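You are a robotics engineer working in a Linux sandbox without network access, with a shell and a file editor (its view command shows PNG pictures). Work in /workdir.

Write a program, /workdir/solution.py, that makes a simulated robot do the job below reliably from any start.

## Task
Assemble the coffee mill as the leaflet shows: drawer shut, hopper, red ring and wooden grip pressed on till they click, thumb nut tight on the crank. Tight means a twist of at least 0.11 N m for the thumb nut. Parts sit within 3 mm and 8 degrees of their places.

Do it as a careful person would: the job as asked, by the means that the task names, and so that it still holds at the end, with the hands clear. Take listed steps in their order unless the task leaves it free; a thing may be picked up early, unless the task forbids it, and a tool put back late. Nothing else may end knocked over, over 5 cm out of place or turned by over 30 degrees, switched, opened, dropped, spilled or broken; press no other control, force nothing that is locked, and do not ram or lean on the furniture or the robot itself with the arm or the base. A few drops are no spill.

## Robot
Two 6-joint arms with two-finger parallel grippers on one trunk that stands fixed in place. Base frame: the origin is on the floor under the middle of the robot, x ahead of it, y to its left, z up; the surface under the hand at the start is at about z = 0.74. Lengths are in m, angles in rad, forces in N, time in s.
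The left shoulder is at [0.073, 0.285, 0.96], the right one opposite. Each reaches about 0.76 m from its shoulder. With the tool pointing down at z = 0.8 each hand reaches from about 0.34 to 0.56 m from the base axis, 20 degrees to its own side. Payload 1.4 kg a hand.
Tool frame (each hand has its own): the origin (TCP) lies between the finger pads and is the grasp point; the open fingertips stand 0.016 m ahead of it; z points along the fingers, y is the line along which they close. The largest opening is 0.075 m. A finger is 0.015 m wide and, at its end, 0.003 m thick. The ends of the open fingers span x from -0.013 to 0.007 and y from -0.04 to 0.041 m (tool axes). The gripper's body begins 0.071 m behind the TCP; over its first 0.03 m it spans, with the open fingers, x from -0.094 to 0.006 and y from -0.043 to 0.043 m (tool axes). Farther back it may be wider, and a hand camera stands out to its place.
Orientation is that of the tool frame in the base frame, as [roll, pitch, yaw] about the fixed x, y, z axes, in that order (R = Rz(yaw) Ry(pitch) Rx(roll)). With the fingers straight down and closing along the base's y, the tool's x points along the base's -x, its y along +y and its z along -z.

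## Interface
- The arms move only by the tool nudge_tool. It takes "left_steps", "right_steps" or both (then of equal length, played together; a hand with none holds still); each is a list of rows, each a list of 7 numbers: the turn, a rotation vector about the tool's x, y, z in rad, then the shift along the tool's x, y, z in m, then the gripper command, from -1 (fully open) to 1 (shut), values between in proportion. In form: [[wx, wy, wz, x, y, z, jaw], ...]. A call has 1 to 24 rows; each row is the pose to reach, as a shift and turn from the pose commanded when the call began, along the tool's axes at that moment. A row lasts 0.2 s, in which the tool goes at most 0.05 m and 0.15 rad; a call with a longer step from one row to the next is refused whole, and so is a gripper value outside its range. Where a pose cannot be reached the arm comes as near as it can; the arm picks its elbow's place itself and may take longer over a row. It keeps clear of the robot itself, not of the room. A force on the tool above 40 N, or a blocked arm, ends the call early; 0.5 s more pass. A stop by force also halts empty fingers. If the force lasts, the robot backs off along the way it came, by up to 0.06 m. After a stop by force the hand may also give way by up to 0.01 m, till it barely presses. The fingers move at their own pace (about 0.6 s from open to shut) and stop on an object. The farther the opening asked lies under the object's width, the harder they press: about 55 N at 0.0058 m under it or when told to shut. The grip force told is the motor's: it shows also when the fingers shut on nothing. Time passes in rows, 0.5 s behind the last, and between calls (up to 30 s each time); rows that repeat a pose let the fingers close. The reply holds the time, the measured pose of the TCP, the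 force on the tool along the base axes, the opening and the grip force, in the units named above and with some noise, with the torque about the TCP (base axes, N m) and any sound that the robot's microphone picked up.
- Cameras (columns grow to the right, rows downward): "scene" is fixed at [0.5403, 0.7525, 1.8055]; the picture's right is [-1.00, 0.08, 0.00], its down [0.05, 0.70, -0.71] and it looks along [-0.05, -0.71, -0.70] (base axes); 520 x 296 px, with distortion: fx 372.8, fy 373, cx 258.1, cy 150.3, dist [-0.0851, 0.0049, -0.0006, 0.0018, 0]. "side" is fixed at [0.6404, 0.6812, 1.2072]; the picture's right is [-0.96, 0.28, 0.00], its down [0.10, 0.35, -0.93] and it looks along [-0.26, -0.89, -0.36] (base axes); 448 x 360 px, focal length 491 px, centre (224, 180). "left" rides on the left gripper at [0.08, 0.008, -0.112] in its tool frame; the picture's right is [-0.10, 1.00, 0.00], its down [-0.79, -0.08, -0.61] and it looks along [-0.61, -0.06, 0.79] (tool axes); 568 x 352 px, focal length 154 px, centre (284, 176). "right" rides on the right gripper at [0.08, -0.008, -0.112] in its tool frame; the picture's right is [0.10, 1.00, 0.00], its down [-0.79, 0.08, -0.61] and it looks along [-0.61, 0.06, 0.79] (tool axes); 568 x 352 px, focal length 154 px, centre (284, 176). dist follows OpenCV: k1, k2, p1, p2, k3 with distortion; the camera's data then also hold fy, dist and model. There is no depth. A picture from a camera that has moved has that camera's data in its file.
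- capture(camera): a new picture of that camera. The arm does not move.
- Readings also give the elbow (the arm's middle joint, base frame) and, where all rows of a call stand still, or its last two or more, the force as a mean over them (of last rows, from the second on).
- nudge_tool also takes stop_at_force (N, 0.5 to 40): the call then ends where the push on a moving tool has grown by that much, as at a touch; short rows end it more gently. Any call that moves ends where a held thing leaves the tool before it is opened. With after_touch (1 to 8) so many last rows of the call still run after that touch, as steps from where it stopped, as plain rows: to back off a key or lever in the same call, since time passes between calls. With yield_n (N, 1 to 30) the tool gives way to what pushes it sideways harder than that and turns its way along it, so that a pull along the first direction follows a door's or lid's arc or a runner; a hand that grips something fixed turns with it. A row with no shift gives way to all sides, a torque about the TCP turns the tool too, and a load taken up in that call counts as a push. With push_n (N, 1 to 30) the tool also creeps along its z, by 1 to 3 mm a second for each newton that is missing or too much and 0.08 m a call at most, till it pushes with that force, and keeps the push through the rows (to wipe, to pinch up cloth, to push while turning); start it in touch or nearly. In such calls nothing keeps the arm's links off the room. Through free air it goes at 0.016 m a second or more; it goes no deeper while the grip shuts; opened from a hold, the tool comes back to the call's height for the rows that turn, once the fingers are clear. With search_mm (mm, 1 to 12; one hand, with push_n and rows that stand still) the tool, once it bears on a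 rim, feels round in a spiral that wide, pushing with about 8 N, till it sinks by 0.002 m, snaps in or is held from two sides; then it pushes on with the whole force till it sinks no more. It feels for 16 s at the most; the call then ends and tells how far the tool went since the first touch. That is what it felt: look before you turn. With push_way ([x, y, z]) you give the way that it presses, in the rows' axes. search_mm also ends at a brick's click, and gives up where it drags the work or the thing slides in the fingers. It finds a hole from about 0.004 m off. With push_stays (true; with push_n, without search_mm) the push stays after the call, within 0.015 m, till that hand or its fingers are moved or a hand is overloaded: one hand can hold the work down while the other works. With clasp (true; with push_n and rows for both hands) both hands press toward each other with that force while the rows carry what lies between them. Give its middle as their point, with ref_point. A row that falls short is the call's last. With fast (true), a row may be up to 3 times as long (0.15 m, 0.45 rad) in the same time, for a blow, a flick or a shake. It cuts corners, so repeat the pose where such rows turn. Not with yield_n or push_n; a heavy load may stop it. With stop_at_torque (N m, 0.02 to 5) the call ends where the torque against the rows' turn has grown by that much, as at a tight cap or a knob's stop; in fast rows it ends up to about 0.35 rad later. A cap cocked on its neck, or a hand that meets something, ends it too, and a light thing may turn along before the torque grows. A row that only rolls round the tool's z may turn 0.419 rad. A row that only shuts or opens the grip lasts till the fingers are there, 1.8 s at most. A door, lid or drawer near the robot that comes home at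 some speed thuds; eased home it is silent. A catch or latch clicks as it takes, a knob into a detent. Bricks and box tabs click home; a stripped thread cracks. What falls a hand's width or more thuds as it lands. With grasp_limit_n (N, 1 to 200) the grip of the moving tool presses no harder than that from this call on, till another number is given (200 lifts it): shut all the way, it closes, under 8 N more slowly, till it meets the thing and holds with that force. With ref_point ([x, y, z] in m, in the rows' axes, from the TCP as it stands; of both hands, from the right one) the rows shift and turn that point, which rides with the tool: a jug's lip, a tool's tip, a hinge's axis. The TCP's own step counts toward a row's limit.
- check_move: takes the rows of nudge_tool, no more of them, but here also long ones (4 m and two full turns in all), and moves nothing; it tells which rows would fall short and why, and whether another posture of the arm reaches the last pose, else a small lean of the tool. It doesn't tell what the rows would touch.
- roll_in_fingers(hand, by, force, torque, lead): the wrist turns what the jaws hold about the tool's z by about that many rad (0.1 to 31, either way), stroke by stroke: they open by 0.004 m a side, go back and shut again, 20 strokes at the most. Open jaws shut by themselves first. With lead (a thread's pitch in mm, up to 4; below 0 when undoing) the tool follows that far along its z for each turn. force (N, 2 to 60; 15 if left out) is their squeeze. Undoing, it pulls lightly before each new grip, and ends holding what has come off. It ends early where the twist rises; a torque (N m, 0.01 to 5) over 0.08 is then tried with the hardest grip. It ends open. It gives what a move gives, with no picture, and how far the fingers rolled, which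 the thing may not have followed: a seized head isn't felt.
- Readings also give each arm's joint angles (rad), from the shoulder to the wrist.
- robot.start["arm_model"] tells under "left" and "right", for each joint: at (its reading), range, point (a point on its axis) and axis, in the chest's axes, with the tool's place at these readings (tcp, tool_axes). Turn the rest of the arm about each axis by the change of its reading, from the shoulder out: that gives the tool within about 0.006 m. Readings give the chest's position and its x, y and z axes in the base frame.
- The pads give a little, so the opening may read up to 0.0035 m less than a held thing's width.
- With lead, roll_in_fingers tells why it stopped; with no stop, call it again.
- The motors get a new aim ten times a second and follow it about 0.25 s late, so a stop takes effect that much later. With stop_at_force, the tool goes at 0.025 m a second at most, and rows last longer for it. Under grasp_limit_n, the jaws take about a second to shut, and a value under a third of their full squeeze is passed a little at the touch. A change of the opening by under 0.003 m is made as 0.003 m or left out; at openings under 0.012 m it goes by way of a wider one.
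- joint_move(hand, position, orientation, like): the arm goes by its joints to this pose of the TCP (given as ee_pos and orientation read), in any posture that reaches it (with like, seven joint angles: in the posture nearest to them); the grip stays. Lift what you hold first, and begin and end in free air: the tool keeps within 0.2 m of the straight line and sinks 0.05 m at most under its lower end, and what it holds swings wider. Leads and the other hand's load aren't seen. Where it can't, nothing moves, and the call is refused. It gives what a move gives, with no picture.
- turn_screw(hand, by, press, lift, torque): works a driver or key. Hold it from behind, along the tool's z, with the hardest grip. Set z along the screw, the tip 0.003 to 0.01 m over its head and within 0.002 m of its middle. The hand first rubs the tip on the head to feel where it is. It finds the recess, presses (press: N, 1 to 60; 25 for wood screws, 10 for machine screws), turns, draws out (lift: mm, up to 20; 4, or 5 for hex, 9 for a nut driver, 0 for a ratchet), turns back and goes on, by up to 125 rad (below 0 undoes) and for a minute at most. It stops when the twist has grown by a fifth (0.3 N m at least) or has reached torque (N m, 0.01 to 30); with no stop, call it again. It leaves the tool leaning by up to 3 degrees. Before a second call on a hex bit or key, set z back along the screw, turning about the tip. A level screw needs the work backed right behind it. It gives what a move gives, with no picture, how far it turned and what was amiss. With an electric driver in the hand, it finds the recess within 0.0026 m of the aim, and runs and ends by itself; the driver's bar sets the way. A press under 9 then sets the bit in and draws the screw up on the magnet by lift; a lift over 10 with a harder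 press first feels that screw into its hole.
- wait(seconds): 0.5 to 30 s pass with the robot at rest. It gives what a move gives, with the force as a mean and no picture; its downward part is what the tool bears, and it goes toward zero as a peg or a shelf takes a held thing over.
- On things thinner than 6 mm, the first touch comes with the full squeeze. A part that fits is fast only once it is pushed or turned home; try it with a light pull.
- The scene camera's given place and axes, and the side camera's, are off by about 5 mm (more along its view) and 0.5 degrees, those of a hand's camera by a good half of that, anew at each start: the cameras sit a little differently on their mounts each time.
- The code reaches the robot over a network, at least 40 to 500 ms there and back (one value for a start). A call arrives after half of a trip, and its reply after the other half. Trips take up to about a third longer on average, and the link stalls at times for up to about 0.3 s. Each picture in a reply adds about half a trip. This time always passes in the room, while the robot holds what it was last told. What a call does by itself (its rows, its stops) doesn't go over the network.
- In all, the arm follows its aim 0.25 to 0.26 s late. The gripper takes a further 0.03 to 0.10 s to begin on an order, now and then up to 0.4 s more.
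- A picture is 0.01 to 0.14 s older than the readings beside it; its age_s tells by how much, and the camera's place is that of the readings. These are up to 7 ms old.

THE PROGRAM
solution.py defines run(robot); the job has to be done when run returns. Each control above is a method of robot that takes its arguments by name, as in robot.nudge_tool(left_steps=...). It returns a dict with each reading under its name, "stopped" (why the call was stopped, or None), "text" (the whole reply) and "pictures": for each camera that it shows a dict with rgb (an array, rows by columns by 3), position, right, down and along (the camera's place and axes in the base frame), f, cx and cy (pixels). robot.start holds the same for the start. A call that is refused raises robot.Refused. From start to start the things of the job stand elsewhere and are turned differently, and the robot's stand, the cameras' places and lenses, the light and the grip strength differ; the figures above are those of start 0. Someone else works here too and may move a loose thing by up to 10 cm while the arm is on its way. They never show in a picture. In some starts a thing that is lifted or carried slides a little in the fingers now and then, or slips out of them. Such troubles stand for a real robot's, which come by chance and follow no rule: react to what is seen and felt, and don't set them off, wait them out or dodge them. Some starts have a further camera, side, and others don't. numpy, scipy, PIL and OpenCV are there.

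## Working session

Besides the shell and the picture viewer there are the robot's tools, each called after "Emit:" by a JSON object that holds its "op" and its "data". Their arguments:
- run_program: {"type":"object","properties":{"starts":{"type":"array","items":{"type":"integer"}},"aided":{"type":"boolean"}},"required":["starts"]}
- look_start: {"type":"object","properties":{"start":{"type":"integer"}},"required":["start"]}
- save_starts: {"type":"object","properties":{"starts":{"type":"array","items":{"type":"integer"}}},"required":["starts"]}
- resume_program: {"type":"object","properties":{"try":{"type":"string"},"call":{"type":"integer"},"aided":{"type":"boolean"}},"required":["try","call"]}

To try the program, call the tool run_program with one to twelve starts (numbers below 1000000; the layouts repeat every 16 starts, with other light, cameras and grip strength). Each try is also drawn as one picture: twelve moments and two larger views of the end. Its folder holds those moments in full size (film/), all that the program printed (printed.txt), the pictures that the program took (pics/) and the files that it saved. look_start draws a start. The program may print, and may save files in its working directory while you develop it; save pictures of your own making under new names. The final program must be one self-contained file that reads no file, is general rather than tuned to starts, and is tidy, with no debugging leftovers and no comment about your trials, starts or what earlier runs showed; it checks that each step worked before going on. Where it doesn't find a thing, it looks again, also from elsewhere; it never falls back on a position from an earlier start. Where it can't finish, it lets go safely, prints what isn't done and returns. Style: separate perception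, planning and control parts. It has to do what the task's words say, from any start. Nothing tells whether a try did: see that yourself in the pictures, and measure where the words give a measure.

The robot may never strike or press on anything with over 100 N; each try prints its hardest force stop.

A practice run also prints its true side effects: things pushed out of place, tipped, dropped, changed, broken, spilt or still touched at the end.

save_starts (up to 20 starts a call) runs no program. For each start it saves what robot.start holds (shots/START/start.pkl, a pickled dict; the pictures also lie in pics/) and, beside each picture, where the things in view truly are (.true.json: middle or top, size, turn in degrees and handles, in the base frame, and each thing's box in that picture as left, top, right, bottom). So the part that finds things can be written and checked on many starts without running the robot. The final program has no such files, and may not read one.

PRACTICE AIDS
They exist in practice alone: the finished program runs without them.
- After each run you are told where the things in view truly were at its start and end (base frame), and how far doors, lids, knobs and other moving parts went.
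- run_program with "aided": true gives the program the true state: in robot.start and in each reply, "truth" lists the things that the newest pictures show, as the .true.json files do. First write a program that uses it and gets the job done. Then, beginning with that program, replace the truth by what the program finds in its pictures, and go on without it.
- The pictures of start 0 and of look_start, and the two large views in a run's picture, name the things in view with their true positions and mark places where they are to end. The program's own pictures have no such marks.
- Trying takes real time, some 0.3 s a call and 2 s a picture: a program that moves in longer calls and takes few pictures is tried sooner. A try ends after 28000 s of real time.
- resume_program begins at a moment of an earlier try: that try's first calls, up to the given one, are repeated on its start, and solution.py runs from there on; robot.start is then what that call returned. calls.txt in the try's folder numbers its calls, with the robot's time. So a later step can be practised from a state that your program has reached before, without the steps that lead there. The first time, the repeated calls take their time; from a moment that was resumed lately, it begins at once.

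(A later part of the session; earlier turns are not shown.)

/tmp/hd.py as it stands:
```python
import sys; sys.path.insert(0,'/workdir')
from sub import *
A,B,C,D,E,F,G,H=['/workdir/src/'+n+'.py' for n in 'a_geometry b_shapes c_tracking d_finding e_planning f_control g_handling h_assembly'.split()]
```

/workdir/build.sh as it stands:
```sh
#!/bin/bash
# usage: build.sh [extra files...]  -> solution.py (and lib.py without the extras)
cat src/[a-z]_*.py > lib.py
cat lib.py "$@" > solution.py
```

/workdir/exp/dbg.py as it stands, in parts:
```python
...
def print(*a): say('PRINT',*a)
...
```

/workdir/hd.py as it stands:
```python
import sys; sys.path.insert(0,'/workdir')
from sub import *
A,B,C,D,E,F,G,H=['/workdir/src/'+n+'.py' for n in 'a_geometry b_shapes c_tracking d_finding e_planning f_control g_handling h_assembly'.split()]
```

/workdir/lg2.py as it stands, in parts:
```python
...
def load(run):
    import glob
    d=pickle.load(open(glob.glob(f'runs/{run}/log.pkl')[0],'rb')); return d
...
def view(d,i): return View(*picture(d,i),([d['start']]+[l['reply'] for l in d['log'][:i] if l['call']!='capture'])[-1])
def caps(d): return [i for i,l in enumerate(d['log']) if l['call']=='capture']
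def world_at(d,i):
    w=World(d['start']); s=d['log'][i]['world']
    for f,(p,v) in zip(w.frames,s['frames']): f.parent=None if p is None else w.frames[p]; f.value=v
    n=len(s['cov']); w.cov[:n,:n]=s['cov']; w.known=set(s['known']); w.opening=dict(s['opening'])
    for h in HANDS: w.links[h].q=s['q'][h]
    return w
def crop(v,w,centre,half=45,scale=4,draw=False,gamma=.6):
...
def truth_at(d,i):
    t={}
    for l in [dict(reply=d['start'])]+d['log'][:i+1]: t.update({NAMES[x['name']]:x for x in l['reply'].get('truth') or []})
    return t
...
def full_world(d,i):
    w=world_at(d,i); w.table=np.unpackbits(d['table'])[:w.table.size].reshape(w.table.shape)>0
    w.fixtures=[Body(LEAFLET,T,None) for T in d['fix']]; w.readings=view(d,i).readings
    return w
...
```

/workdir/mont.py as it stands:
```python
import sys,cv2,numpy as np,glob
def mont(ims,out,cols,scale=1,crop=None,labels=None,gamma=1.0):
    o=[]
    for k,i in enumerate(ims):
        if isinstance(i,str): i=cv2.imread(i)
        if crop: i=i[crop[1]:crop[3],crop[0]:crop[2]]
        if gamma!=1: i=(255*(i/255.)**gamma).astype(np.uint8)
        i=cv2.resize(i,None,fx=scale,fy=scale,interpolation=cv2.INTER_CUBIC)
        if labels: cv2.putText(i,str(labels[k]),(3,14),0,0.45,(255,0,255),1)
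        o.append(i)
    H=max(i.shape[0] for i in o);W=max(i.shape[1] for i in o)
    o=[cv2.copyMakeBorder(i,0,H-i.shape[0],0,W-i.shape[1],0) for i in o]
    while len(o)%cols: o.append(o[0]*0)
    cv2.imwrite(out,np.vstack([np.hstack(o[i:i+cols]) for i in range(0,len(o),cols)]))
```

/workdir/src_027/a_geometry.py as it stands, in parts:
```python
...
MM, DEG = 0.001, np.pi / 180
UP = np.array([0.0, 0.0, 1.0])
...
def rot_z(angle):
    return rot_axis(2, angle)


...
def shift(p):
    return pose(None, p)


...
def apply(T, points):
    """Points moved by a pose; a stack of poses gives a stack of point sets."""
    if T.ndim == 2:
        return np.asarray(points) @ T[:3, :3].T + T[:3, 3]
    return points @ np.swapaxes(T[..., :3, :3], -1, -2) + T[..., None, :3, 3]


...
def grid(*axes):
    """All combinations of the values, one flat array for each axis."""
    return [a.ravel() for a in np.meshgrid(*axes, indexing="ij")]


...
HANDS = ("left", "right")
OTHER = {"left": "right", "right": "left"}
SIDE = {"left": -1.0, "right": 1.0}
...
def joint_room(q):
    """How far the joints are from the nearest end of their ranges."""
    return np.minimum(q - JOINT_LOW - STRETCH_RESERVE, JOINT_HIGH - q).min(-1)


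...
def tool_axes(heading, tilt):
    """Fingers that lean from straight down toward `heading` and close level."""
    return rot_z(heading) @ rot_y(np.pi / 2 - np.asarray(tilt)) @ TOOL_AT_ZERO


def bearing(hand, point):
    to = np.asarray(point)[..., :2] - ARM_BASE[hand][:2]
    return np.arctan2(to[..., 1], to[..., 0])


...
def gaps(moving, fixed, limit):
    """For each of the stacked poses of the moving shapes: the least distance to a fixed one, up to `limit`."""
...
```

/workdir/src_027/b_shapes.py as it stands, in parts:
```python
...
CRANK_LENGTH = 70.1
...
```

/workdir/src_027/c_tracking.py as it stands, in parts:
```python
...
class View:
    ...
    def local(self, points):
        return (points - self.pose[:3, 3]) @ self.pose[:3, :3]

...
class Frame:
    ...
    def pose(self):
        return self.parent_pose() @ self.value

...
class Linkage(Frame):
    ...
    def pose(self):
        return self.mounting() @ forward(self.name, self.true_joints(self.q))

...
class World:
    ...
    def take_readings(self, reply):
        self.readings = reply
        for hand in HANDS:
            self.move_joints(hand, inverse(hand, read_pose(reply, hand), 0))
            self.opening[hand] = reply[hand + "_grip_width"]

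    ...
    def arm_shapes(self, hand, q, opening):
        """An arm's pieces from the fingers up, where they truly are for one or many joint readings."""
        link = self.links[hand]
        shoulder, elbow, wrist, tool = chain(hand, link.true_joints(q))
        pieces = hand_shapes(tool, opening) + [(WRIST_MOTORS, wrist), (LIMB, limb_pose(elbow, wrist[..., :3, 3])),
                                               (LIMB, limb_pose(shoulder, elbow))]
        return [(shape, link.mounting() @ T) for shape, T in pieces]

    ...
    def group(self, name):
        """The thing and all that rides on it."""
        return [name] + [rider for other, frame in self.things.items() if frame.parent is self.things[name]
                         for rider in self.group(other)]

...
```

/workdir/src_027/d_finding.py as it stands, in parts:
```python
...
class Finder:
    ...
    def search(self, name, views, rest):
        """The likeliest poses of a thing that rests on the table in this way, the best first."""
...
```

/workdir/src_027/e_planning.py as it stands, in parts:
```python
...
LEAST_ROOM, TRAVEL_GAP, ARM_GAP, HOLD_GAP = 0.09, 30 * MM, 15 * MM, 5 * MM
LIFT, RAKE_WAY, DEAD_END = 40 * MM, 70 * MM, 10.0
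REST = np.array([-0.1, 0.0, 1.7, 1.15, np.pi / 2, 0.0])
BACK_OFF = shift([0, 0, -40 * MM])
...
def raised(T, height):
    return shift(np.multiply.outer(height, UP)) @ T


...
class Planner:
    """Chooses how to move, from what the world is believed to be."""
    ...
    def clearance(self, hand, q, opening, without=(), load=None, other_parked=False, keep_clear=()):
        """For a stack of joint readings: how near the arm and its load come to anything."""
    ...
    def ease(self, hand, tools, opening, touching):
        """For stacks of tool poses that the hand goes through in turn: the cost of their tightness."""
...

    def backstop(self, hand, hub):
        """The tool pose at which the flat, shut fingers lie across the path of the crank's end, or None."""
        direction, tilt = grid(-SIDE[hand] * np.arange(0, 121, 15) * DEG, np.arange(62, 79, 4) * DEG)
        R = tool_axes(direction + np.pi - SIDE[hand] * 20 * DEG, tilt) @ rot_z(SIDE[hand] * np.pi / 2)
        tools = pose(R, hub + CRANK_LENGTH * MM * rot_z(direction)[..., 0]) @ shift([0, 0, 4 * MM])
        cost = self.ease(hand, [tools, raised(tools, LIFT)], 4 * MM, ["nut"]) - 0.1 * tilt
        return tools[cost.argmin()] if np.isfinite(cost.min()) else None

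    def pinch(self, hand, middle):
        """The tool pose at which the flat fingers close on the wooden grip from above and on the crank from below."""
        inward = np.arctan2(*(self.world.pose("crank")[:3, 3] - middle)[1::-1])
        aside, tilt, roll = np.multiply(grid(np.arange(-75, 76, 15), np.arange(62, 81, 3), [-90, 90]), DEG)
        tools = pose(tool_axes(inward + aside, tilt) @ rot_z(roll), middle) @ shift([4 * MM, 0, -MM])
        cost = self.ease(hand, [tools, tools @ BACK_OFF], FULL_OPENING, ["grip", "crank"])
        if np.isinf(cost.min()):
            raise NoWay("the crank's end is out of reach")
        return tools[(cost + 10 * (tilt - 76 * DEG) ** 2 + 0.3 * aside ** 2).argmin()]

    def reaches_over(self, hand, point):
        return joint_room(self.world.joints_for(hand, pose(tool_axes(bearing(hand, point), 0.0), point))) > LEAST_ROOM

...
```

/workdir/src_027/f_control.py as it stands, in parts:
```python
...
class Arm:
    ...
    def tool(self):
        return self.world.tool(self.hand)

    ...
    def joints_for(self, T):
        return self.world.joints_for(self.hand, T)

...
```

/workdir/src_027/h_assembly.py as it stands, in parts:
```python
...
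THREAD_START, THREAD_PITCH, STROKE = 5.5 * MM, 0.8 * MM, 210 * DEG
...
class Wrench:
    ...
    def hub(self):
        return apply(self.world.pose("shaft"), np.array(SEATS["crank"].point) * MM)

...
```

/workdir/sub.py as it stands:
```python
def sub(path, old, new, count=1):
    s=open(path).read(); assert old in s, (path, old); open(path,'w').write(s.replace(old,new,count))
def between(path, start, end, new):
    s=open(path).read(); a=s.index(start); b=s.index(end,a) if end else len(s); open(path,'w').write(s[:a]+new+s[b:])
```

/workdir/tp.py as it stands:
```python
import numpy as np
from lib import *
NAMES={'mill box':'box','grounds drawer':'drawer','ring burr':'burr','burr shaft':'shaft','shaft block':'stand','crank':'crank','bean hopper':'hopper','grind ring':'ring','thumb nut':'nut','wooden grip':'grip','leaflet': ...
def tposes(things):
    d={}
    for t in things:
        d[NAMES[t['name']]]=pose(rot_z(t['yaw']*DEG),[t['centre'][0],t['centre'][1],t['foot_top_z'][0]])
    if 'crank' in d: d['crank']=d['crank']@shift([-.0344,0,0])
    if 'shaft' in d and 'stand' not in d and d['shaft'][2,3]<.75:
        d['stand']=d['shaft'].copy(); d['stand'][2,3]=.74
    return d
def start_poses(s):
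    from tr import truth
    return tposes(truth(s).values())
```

```bash
cd /workdir && cat > t24.py <<'E'
import sys,re,glob
from lg2 import *
ims=[];lab=[]
for r in sys.argv[1:]:
  for f in sorted(glob.glob('runs/'+r)):
    txt=open(f+'/out.txt').read()
    m=re.search(r'(\d+) +run_down (\w+).*s-c (\S+)',txt)
    if not m: continue
    end=int(m.group(1)); o=OTHER[m.group(2)]; d=load(f[5:])
    calls=[int(x) for x in re.findall(r'(\d+) +twist',txt) if int(x)<=end]
    c0=[i for i in caps(d) if i<calls[0]][-1]; w=world_at(d,c0); hub=apply(w.pose('shaft'),[0,0,.1015]); rows=[]
    for c in calls:
        rep=d['log'][c-1]['reply']; w.take_readings(rep); t=truth_at(d,c-1)
        rows.append(np.r_[(w.tool(o)[:3,3]-hub)@rot_z(t['crank']['yaw']*DEG)*1e3,rep[o+'_wrist_force'][2],t['crank']['yaw']])
    rows=np.array(rows); R=rot_z(-t['crank']['yaw']*DEG)@w.tool(o)[:3,:3]
    print(f[5:],'A' if int(m.group(3))>-8 else 'B',o,'pos',rows[-1,:3].round(),'z',R[:,2].round(1),'dz',(rows[5:,2]-rows[0,2]).round(1),'dc',(rows[5:,4]-rows[5,4]).astype(int))
    if f[-2:] in ('t1','33','31','34') and '027' in f:
        for i in [i for i in caps(d) if i>end][:2]:
            w=world_at(d,i); v=view(d,i); v.pose=w.cameras[v.camera].pose; c=hub+.06*rot_z(t['crank']['yaw']*DEG)[:,0]; half=v.focal[0]/v.local(c[None])[0,2]*.075
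            ims.append(cv2.resize(crop(v,w,c,half,160/half,0),(320,320))); lab.append(f[9:]+' '+v.camera)
mont(ims,'v/a.png',4,labels=lab)
E
python3 t24.py '026*' '027*' | sed 's/  */ /g'
```

```text
026_start14 B right pos [ 61. -24. 4.] z [-0.7 0.6 -0.3] dz [-1.6 -1.7 -1.9 -1.9 -1. -0.3 -0.2 -0.6] dc [0 0 0 0 1 1 0 0]
026_start15 A left pos [ 65. -10. 16.] z [-1. -0.2 -0.2] dz [0.4 1.2 2.9 3.6 5.6 7.5 8.4] dc [ 0 -1 -1 -1 -2 -2 -2]
026_start3 A left pos [ 65. -10. 17.] z [-0.9 -0.3 -0.2] dz [ 0.3 1.6 3.1 4.1 5.8 7.7 9.7 9.9 10. ] dc [ 0 -2 -1 -1 -2 -2 -4 -6 -7]
026_start8 B left pos [ 65. -15. 2.] z [-1. -0.2 -0.2] dz [-0.7 -0.9 -0.9 -0.9 -1. -1.1 -1.7 -2.9] dc [ 0 0 0 0 0 0 -1 -4]
027_start1 A left pos [ 65. -11. 15.] z [-1. -0.2 -0.2] dz [0.2 0.4 1.8 3.1 5.1 6.9] dc [0 1 1 1 1 0]
027_start11 A left pos [ 65. -10. 16.] z [-0.9 -0.2 -0.2] dz [ 0.4 1.4 2.7 4.2 5.4 7.9 9.6 10.2] dc [ 0 -1 -2 -2 -2 -2 -3 -4]
027_start28 B right pos [ 62. -22. 9.] z [-0.8 0.6 -0.2] dz [0.6 2.5 3. 2.7 2.6 2.6 2.4] dc [ 0 0 0 1 1 0 -2]
027_start29 B left pos [ 67. -14. 4.] z [-1. -0.2 -0.2] dz [-1.1 -1.4 -1.5 -1.6 -1.7 -1.7 -1.8] dc [ 0 0 0 0 0 -3 -4]
027_start30 A left pos [ 65. -10. 14.] z [-0.9 -0.3 -0.2] dz [0.8 2. 3.3 4.7 6.6] dc [ 0 0 -1 -1 -2]
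027_start31 A left pos [ 66. -11. 16.] z [-1. -0.2 -0.2] dz [0.4 1.4 3.4 5.3 7.4 8.2 9. ] dc [ 0 0 0 -1 -1 -1 -2]
027_start32 B left pos [ 67. -15. 4.] z [-1. -0.2 -0.2] dz [-0.7 -0.8 -0.9 -1. -1.2 -1.2 -1.3 -1.5] dc [ 0 0 1 1 1 1 -1 -2]
027_start33 B left pos [ 65. -16. 5.] z [-1. -0.2 -0.2] dz [-0.6 -0. -0.2 -0.4 -0.6 -1. -1.3 -1.3 -1.5] dc [ 0 -1 0 0 0 -2 -3 -3 -3]
027_start34 B left pos [ 65. -14. 2.] z [-1. -0.2 -0.2] dz [-0.3 -0.4 -0.4 -0.6 -0.6 -1.2 -1.5] dc [ 0 1 0 1 1 -1 -3]
027_start35 A left pos [ 65. -10. 16.] z [-0.9 -0.3 -0.2] dz [ 0.8 2.6 4.1 4.8 7.1 9. 10.1] dc [ 0 -2 -2 -2 -2 -3 -6]
027_start36 A left pos [ 64. -14. 15.] z [-0.9 -0.2 -0.3] dz [0.6 2.4 3.4 5. 6.9 9. 9.3 9.6] dc [ 0 1 0 0 0 0 -1 -2]
027_start37 B left pos [ 66. -15. 3.] z [-1. -0.2 -0.2] dz [-1.2 -1.3 -1.4 -1.5 -1.6 -1.7 -2. -2. ] dc [ 0 0 0 0 0 0 -1 -3]
```

View /workdir/v/a.png

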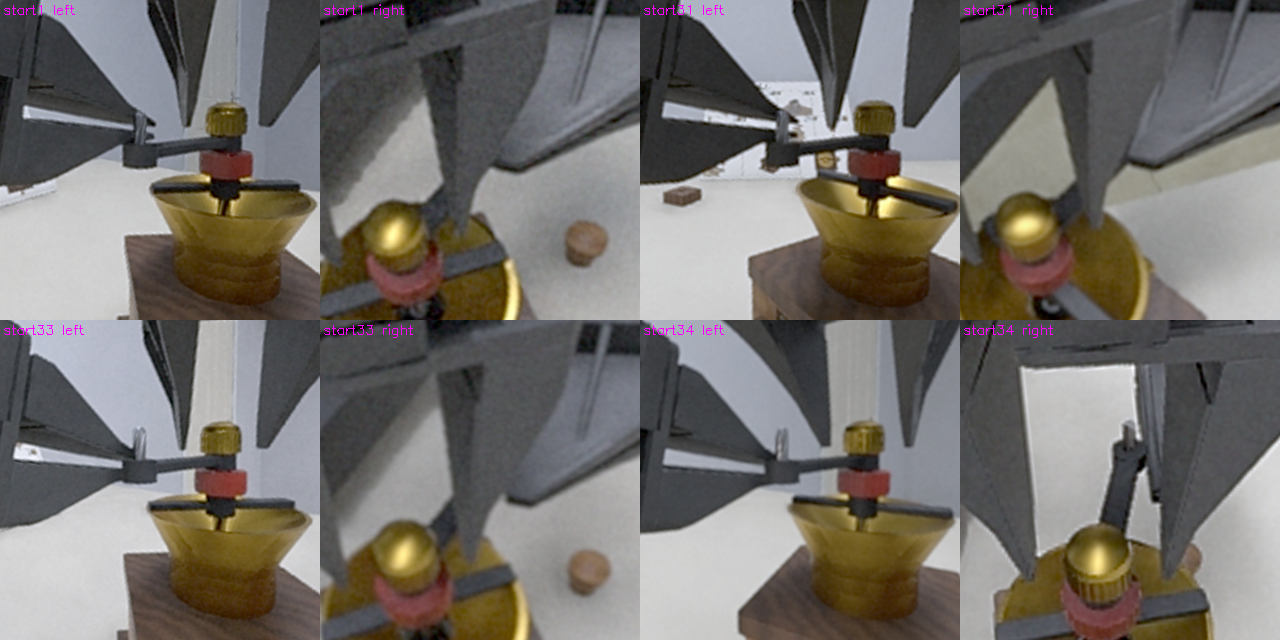

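```bash
cd /workdir
cat mkres.py; cat exp/p1.py | head -30; sed -n '/^HANDS/,$p' src/a_geometry.py | head -60
```

```text
import sys,pickle,base64,zlib
from lg2 import *
run,call=sys.argv[1],int(sys.argv[2]); d=load(run)
i=max(k for k in caps(d) if k<=call)
s=dict(d['log'][i]['world']); cmd={h:read_pose(d['start'],h) for h in HANDS}; jaw={h:-1. for h in HANDS}
if len(sys.argv)>3:
    g={'pickle':pickle}; exec(open(sys.argv[3]).read(),g); cmd={h:forward(h,g['SAVED']['aim'][h]) for h in HANDS}
for l in d['log'][:call]:
    for h in HANDS:
        if h+'_steps' in l['args']:
            r=l['args'][h+'_steps'][-1]; cmd[h]=cmd[h]@pose(rot_exp(r[:3]),r[3:6]); jaw[h]=r[6]
            if l['reply']['stopped']: cmd[h]=read_pose(l['reply'],h)
s.update(aim={h:inverse(h,cmd[h]) for h in HANDS},jaw=jaw)
open('exp/res.py','w').write(f'''
import base64,zlib
SAVED=pickle.loads(zlib.decompress(base64.b64decode({base64.b64encode(zlib.compress(pickle.dumps(s)))!r})))
def restore(w,arms,start):
    s=SAVED
    for f,(p,v) in zip(w.frames,s['frames']): f.parent=None if p is None else w.frames[p]; f.value=v
    n=len(s['cov']); w.cov[:n,:n]=s['cov']; w.known=set(s['known']); w.take_readings(start)
    for h in HANDS: arms[h].aim=s['aim'][h]; arms[h].jaw=s['jaw'][h]
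FIRST=pickle.loads({pickle.dumps({**{k:v for k,v in d['start'].items() if k not in('pictures','truth')},'pictures':{c:{k:v for k,v in p.items() if k!='rgb'} for c,p in d['start']['pictures'].items()}})!r})
''')
print('snapshot',i,{h:difference(cmd[h],read_pose([l for l in d['log'][:call] if l['call']!='capture'][-1]['reply'],h))*1e3 for h in HANDS})

def run(robot):
    spy=Spy(robot)
    try:
        start=dict(spy.wait(seconds=.5)); start['pictures']={h:spy.capture(camera=h)['pictures'][h] for h in HANDS}
        world=World(start); Spy.world=world; arms={}
        for h in HANDS: arms[h]=Arm(spy,world,h,arms)
        arm=arms['left']; arm.aim=np.array(AIM)
        def log(tag):
            r=world.readings; say(tag,'Mz %.2f Fz %.0f w %.1f z %.1f'%(r['left_wrist_torque'][2],r['left_wrist_force'][2],arm.opening*1e3,arm.tool[2,3]*1e3),tru(),'s',Spy.truth['shaft']['yaw'],Spy.truth['shaft']['foot_top_z'][0])
        arm.droop=np.array(DROOP); T=arm.tool; arm.open_to(0); log('closed'); a=0
        for F in (0,10,20,30):
            T1=twisted(T,np.r_[0,0,0,0,0,-a])
            for f in np.arange(max(F-10,0),F+1,5): arm.push(arm.joints_for(T1),-f*UP)
            log('F%d'%F)
            for k in range(2 if F==0 else 5):
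                arm.play(arm.leading_aims([twisted(T,np.r_[0,0,0,0,0,-a-d*DEG]) for d in (2.5,5)],-F*UP)); a+=5*DEG; log('  %d'%(a/DEG))
        arm.push(arm.joints_for(twisted(T,np.r_[0,0,0,0,0,-a])),0*UP); arm.open_to(.044); log('open')
    except BaseException: say(traceback.format_exc())
HANDS = ("left", "right")
OTHER = {"left": "right", "right": "left"}
SIDE = {"left": -1.0, "right": 1.0}
ARM_BASE = {"left": np.array([0.06, 0.3, 0.96]), "right": np.array([0.06, -0.3, 0.96])}
SHOULDER, UPPER_ARM, FOREARM, WRIST = 0.02, 0.264, 0.25224, 0.074
FOREARM_BEND = 0.24017
WRIST_TO_TCP = np.array([0.044, 0.0, 0.1663])
TOOL_AT_ZERO = np.array([[0.0, 0, 1], [0, 1, 0], [-1, 0, 0]])
JOINT_LOW = np.array([-1.9, -0.9, 0.44, -1.536, 0.2, -2.059])
JOINT_HIGH = np.array([1.9, 2.059, 2.8, 1.536, 2.94, 2.059])
LEAST_BEND, STRETCH_RESERVE = 0.32, np.array([0, 0, 0.12, 0, 0, 0])
FULL_OPENING = 0.075


def chain(hand, q):
    """Shoulder, elbow and wrist places, and the tool pose, for one or many joint vectors."""
    s, q = SIDE[hand], np.moveaxis(q, -1, 0)
    turn, slope = rot_z(s * q[0]), q[1] + q[2] - np.pi / 2
    shoulder = ARM_BASE[hand] + SHOULDER * turn[..., 0]
    elbow = shoulder + UPPER_ARM * (turn @ rot_y(q[1]))[..., 2]
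    wrist = pose(turn @ rot_y(slope + q[3]), elbow + FOREARM * (turn @ rot_y(slope - FOREARM_BEND))[..., 0])
    R = rot_z(-s * (q[4] - np.pi / 2)) @ rot_x(s * q[5]) @ TOOL_AT_ZERO
    return shoulder, elbow, wrist, wrist @ pose(R, R @ WRIST_TO_TCP + [WRIST, 0, 0])


def forward(hand, q):
    return chain(hand, q)[3]


def inverse(hand, T, least_bend=LEAST_BEND):
    """Joint angles for one or many tool poses; toward a pose that is too far the arm is stretched out."""
    s = SIDE[hand]
    w = T[..., :3, 3] - T[..., :3, :3] @ WRIST_TO_TCP - ARM_BASE[hand]
    turn = np.arctan2(w[..., 1], w[..., 0])
    M = rot_z(-turn) @ T[..., :3, :3] @ TOOL_AT_ZERO.T
    pitch = np.arctan2(-M[..., 2, 0], M[..., 0, 0])
    swing = np.arcsin(np.clip(M[..., 1, 0], -1, 1))
    roll = np.arctan2(-M[..., 1, 2], M[..., 1, 1])
    r, z = norm(w[..., :2]) - SHOULDER - WRIST * np.cos(pitch), w[..., 2] + WRIST * np.sin(pitch)
    cosine = (r * r + z * z - UPPER_ARM ** 2 - FOREARM ** 2) / (2 * UPPER_ARM * FOREARM)
    bend = np.arccos(np.clip(cosine, -1, np.cos(least_bend)))
    lift = np.arctan2(r, z) - np.arctan2(FOREARM * np.sin(bend), UPPER_ARM + FOREARM * np.cos(bend))
    elbow = bend + FOREARM_BEND
    return np.stack([s * turn, lift, elbow, pitch - lift - elbow + np.pi / 2, np.pi / 2 - s * swing, s * roll], -1)


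def joint_room(q):
    """How far the joints are from the nearest end of their ranges."""
    return np.minimum(q - JOINT_LOW - STRETCH_RESERVE, JOINT_HIGH - q).min(-1)


def jacobian(hand, q):
    T = forward(hand, q + 1e-6 * np.eye(7, 6, -1))
    return np.c_[T[1:, :3, 3] - T[0, :3, 3], rot_log(T[1:, :3, :3] @ T[0, :3, :3].T)].T * 1e6


def tool_axes(heading, tilt):
    """Fingers that lean from straight down toward `heading` and close level."""
    return rot_z(heading) @ rot_y(np.pi / 2 - np.asarray(tilt)) @ TOOL_AT_ZERO
```

```bash
cd /workdir && for r in runs/027*; do echo -n "${r:9} "; grep "twist" $r/out.txt | head -4 | awk '{printf "%s ",$9}'; grep -h "   crank " $r/out.txt | head -1 | awk '{print "| est",$3,"true",$7}'; done; python3 - <<'E'
from hd import *
between(E,'    def backstop(self','    def pinch(self','''    def backstop(self, hand, hub):
        """The tool pose at which the flat hand's upper finger lies across the path of the crank's pin, or None."""
        direction, tilt = grid(-SIDE[hand] * np.arange(0, 121, 15) * DEG, np.arange(62, 79, 4) * DEG)
        R = tool_axes(direction + np.pi - SIDE[hand] * 20 * DEG, tilt) @ rot_z(SIDE[hand] * np.pi / 2)
        pads = pose(R, hub + CRANK_LENGTH * MM * rot_z(direction)[..., 0] + 7 * MM * UP)
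        tools = pads @ shift([0, -np.sign(R[0, 2, 1]) * BACKSTOP_OPENING / 2, (5 + 3 * SIDE[hand]) * MM])
        cost = self.ease(hand, [tools, raised(tools, LIFT), tools @ BACK_OFF], BACKSTOP_OPENING, ["nut"]) - 0.1 * tilt
        return tools[cost.argmin()] if np.isfinite(cost.min()) else None

''')
sub(E,'LIFT, RAKE_WAY, DEAD_END = 40 * MM, 70 * MM, 10.0','LIFT, RAKE_WAY, BACKSTOP_OPENING, DEAD_END = 40 * MM, 70 * MM, 30 * MM, 10.0')
E
./build.sh exp/dbg.py; cat > t25.py <<'E'
import sys,glob
from lg2 import *
for f in sorted(glob.glob('runs/02[167]*')):
    d=load(f[5:]); m=d['marks'].get('tighten the nut')
    if not m: continue
    w=full_world(d,[i for i in caps(d) if i<m['call']][-1]); P=Planner.__new__(Planner); P.world=w; hub=apply(w.pose('shaft'),[0,0,.1015]); o=[]
    for h in HANDS:
        T=P.backstop(h,hub); ok=P.reaches_over(OTHER[h],hub+.055*UP)
        if T is None: o.append(h+' none'); continue
        q=w.joints_for(h,np.array([T,raised(T,LIFT),T@BACK_OFF])); v=T[:3,3]-hub
        tl=pose(tool_axes(bearing(OTHER[h],hub)+np.linspace(-1,1,30)*STROKE/2,0.),hub+.029*UP)
        g=gaps(w.arm_shapes(OTHER[h],w.joints_for(OTHER[h],tl),.036),w.arm_shapes(h,w.joints_for(h,raised(T,.005)),.03),.05).min()
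        g2=gaps(w.arm_shapes(OTHER[h],w.joints_for(OTHER[h],tl),.024),w.arm_shapes(h,w.joints_for(h,raised(T,.008)@BACK_OFF),.03),.05).min()
        o.append('%s%s dir %.0f tilt %.0f room %s cl %.0f arms %.0f %.0f'%(h,'' if ok else '(X)',np.arctan2(v[1],v[0])/DEG,np.arccos(-T[2,2])/DEG,joint_room(q),P.clearance(h,q[:1],.03,['nut'],other_parked=True)[0]*1e3,g*1e3,g2*1e3))
    print(f[5:],hub[:2],' | '.join(o))
E
python3 t25.py
```

```text
start1 -178 85 84 83 | est 80.1 true 80
start11 -114 87 86 85 | est 78.4 true 78
start28 -54 -53 -53 -54 | est -58.0 true -57
start29 88 88 88 88 | est 82.5 true 82
start30 85 83 82 82 | est 73.3 true 73
start31 86 85 84 84 | est 79.3 true 79
start32 88 88 88 88 | est 81.3 true 81
start33 89 89 89 89 | est 82.5 true 83
start34 89 89 89 89 | est 83.4 true 83
start35 142 86 85 85 | est 73.1 true 73
start36 88 88 88 87 | est 84.3 true 84
start37 176 89 89 89 | est 82.8 true 83
021_start0 [0.3 0. ] left dir 76 tilt 70 room [0.25 0.25 0.18] cl 13 arms 21 28 | right(X) dir -45 tilt 62 room [0.31 0.31 0.29] cl 13 arms 14 19
021_start10 [0.3 0. ] left dir 46 tilt 66 room [0.19 0.19 0.18] cl 14 arms 18 24 | right dir -45 tilt 62 room [0.22 0.22 0.25] cl 14 arms 14 19
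021_start2 [ 0.3  -0.02] left dir 61 tilt 70 room [0.19 0.19 0.16] cl 13 arms 20 28 | right(X) dir -60 tilt 62 room [0.25 0.25 0.25] cl 14 arms 13 22
021_start4 [0.3  0.03] left dir 61 tilt 66 room [0.19 0.19 0.21] cl 14 arms 18 25 | right dir -45 tilt 62 room [0.25 0.25 0.26] cl 12 arms 13 19
021_start6 [0.3  0.08] left(X) dir 61 tilt 70 room [0.17 0.17 0.22] cl 13 arms 21 31 | right dir -45 tilt 62 room [0.31 0.31 0.3 ] cl 13 arms 14 19
021_start7 [ 0.32 -0.02] left dir 76 tilt 70 room [0.28 0.28 0.21] cl 13 arms 22 28 | right(X) dir -75 tilt 62 room [0.36 0.36 0.32] cl 14 arms 13 19
026_start14 [ 0.3 -0. ] left(X) dir 76 tilt 70 room [0.28 0.28 0.2 ] cl 14 arms 20 27 | right dir -60 tilt 62 room [0.31 0.31 0.3 ] cl 14 arms 13 19
026_start15 [ 0.3  -0.02] left dir 76 tilt 70 room [0.32 0.32 0.24] cl 13 arms 21 27 | right(X) dir -60 tilt 62 room [0.22 0.22 0.22] cl 14 arms 14 21
026_start3 [ 0.3  -0.05] left dir 61 tilt 70 room [0.21 0.21 0.17] cl 13 arms 21 28 | right(X) dir -60 tilt 66 room [0.18 0.18 0.2 ] cl 12 arms 17 23
026_start8 [ 0.3 -0. ] left dir 76 tilt 70 room [0.29 0.28 0.22] cl 13 arms 21 28 | right(X) dir -60 tilt 66 room [0.21 0.21 0.2 ] cl 12 arms 17 23
027_start1 [ 0.3 -0. ] left dir 76 tilt 70 room [0.28 0.28 0.21] cl 13 arms 22 28 | right dir -45 tilt 62 room [0.29 0.29 0.21] cl 13 arms 14 20
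027_start11 [ 0.3 -0. ] left dir 76 tilt 70 room [0.24 0.24 0.17] cl 13 arms 21 28 | right dir -45 tilt 62 room [0.27 0.27 0.16] cl 14 arms 14 20
027_start28 [0.3  0.03] left(X) dir 76 tilt 66 room [0.25 0.25 0.21] cl 13 arms 18 24 | right dir -45 tilt 62 room [0.28 0.28 0.29] cl 14 arms 13 19
027_start29 [ 0.31 -0.05] left dir 76 tilt 74 room [0.32 0.32 0.22] cl 13 arms 23 31 | right(X) dir -60 tilt 66 room [0.21 0.21 0.23] cl 12 arms 17 23
027_start30 [ 0.3  -0.05] left dir 76 tilt 70 room [0.3  0.35 0.28] cl 12 arms 22 29 | right(X) dir -60 tilt 62 room [0.3  0.3  0.32] cl 13 arms 13 19
027_start31 [ 0.3  -0.02] left dir 76 tilt 74 room [0.28 0.28 0.19] cl 12 arms 22 30 | right(X) dir -60 tilt 62 room [0.22 0.22 0.22] cl 13 arms 14 21
027_start32 [ 0.3  -0.02] left dir 76 tilt 70 room [0.29 0.29 0.22] cl 14 arms 21 28 | right(X) dir -45 tilt 62 room [0.32 0.32 0.22] cl 13 arms 11 21
027_start33 [0.3 0. ] left dir 76 tilt 70 room [0.28 0.28 0.21] cl 14 arms 21 28 | right dir -45 tilt 62 room [0.29 0.29 0.22] cl 14 arms 13 20
027_start34 [ 0.3  -0.03] left dir 61 tilt 70 room [0.19 0.19 0.16] cl 13 arms 21 28 | right(X) dir -60 tilt 62 room [0.25 0.25 0.26] cl 13 arms 13 21
027_start35 [ 0.3  -0.05] left dir 61 tilt 70 room [0.21 0.21 0.17] cl 13 arms 21 27 | right(X) dir -60 tilt 66 room [0.18 0.18 0.2 ] cl 12 arms 17 24
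027_start36 [0.3  0.03] left dir 61 tilt 66 room [0.2  0.2  0.21] cl 14 arms 18 24 | right dir -60 tilt 62 room [0.28 0.28 0.26] cl 14 arms 13 20
027_start37 [0.3 0. ] left dir 76 tilt 70 room [0.26 0.26 0.19] cl 13 arms 22 28 | right dir -45 tilt 62 room [0.3 0.3 0.3] cl 14 arms 14 19
```

```bash
cd /workdir && wc -l src/* && cat build.sh && cat hd.py
```

```text
   382 src/a_geometry.py
   119 src/b_shapes.py
   474 src/c_tracking.py
   395 src/d_finding.py
   399 src/e_planning.py
   131 src/f_control.py
   327 src/g_handling.py
   411 src/h_assembly.py
  2638 total
#!/bin/bash
# usage: build.sh [extra files...]  -> solution.py (and lib.py without the extras)
cat src/[a-z]_*.py > lib.py
cat lib.py "$@" > solution.py
import sys; sys.path.insert(0,'/workdir')
from sub import *
A,B,C,D,E,F,G,H=['/workdir/src/'+n+'.py' for n in 'a_geometry b_shapes c_tracking d_finding e_planning f_control g_handling h_assembly'.split()]
```

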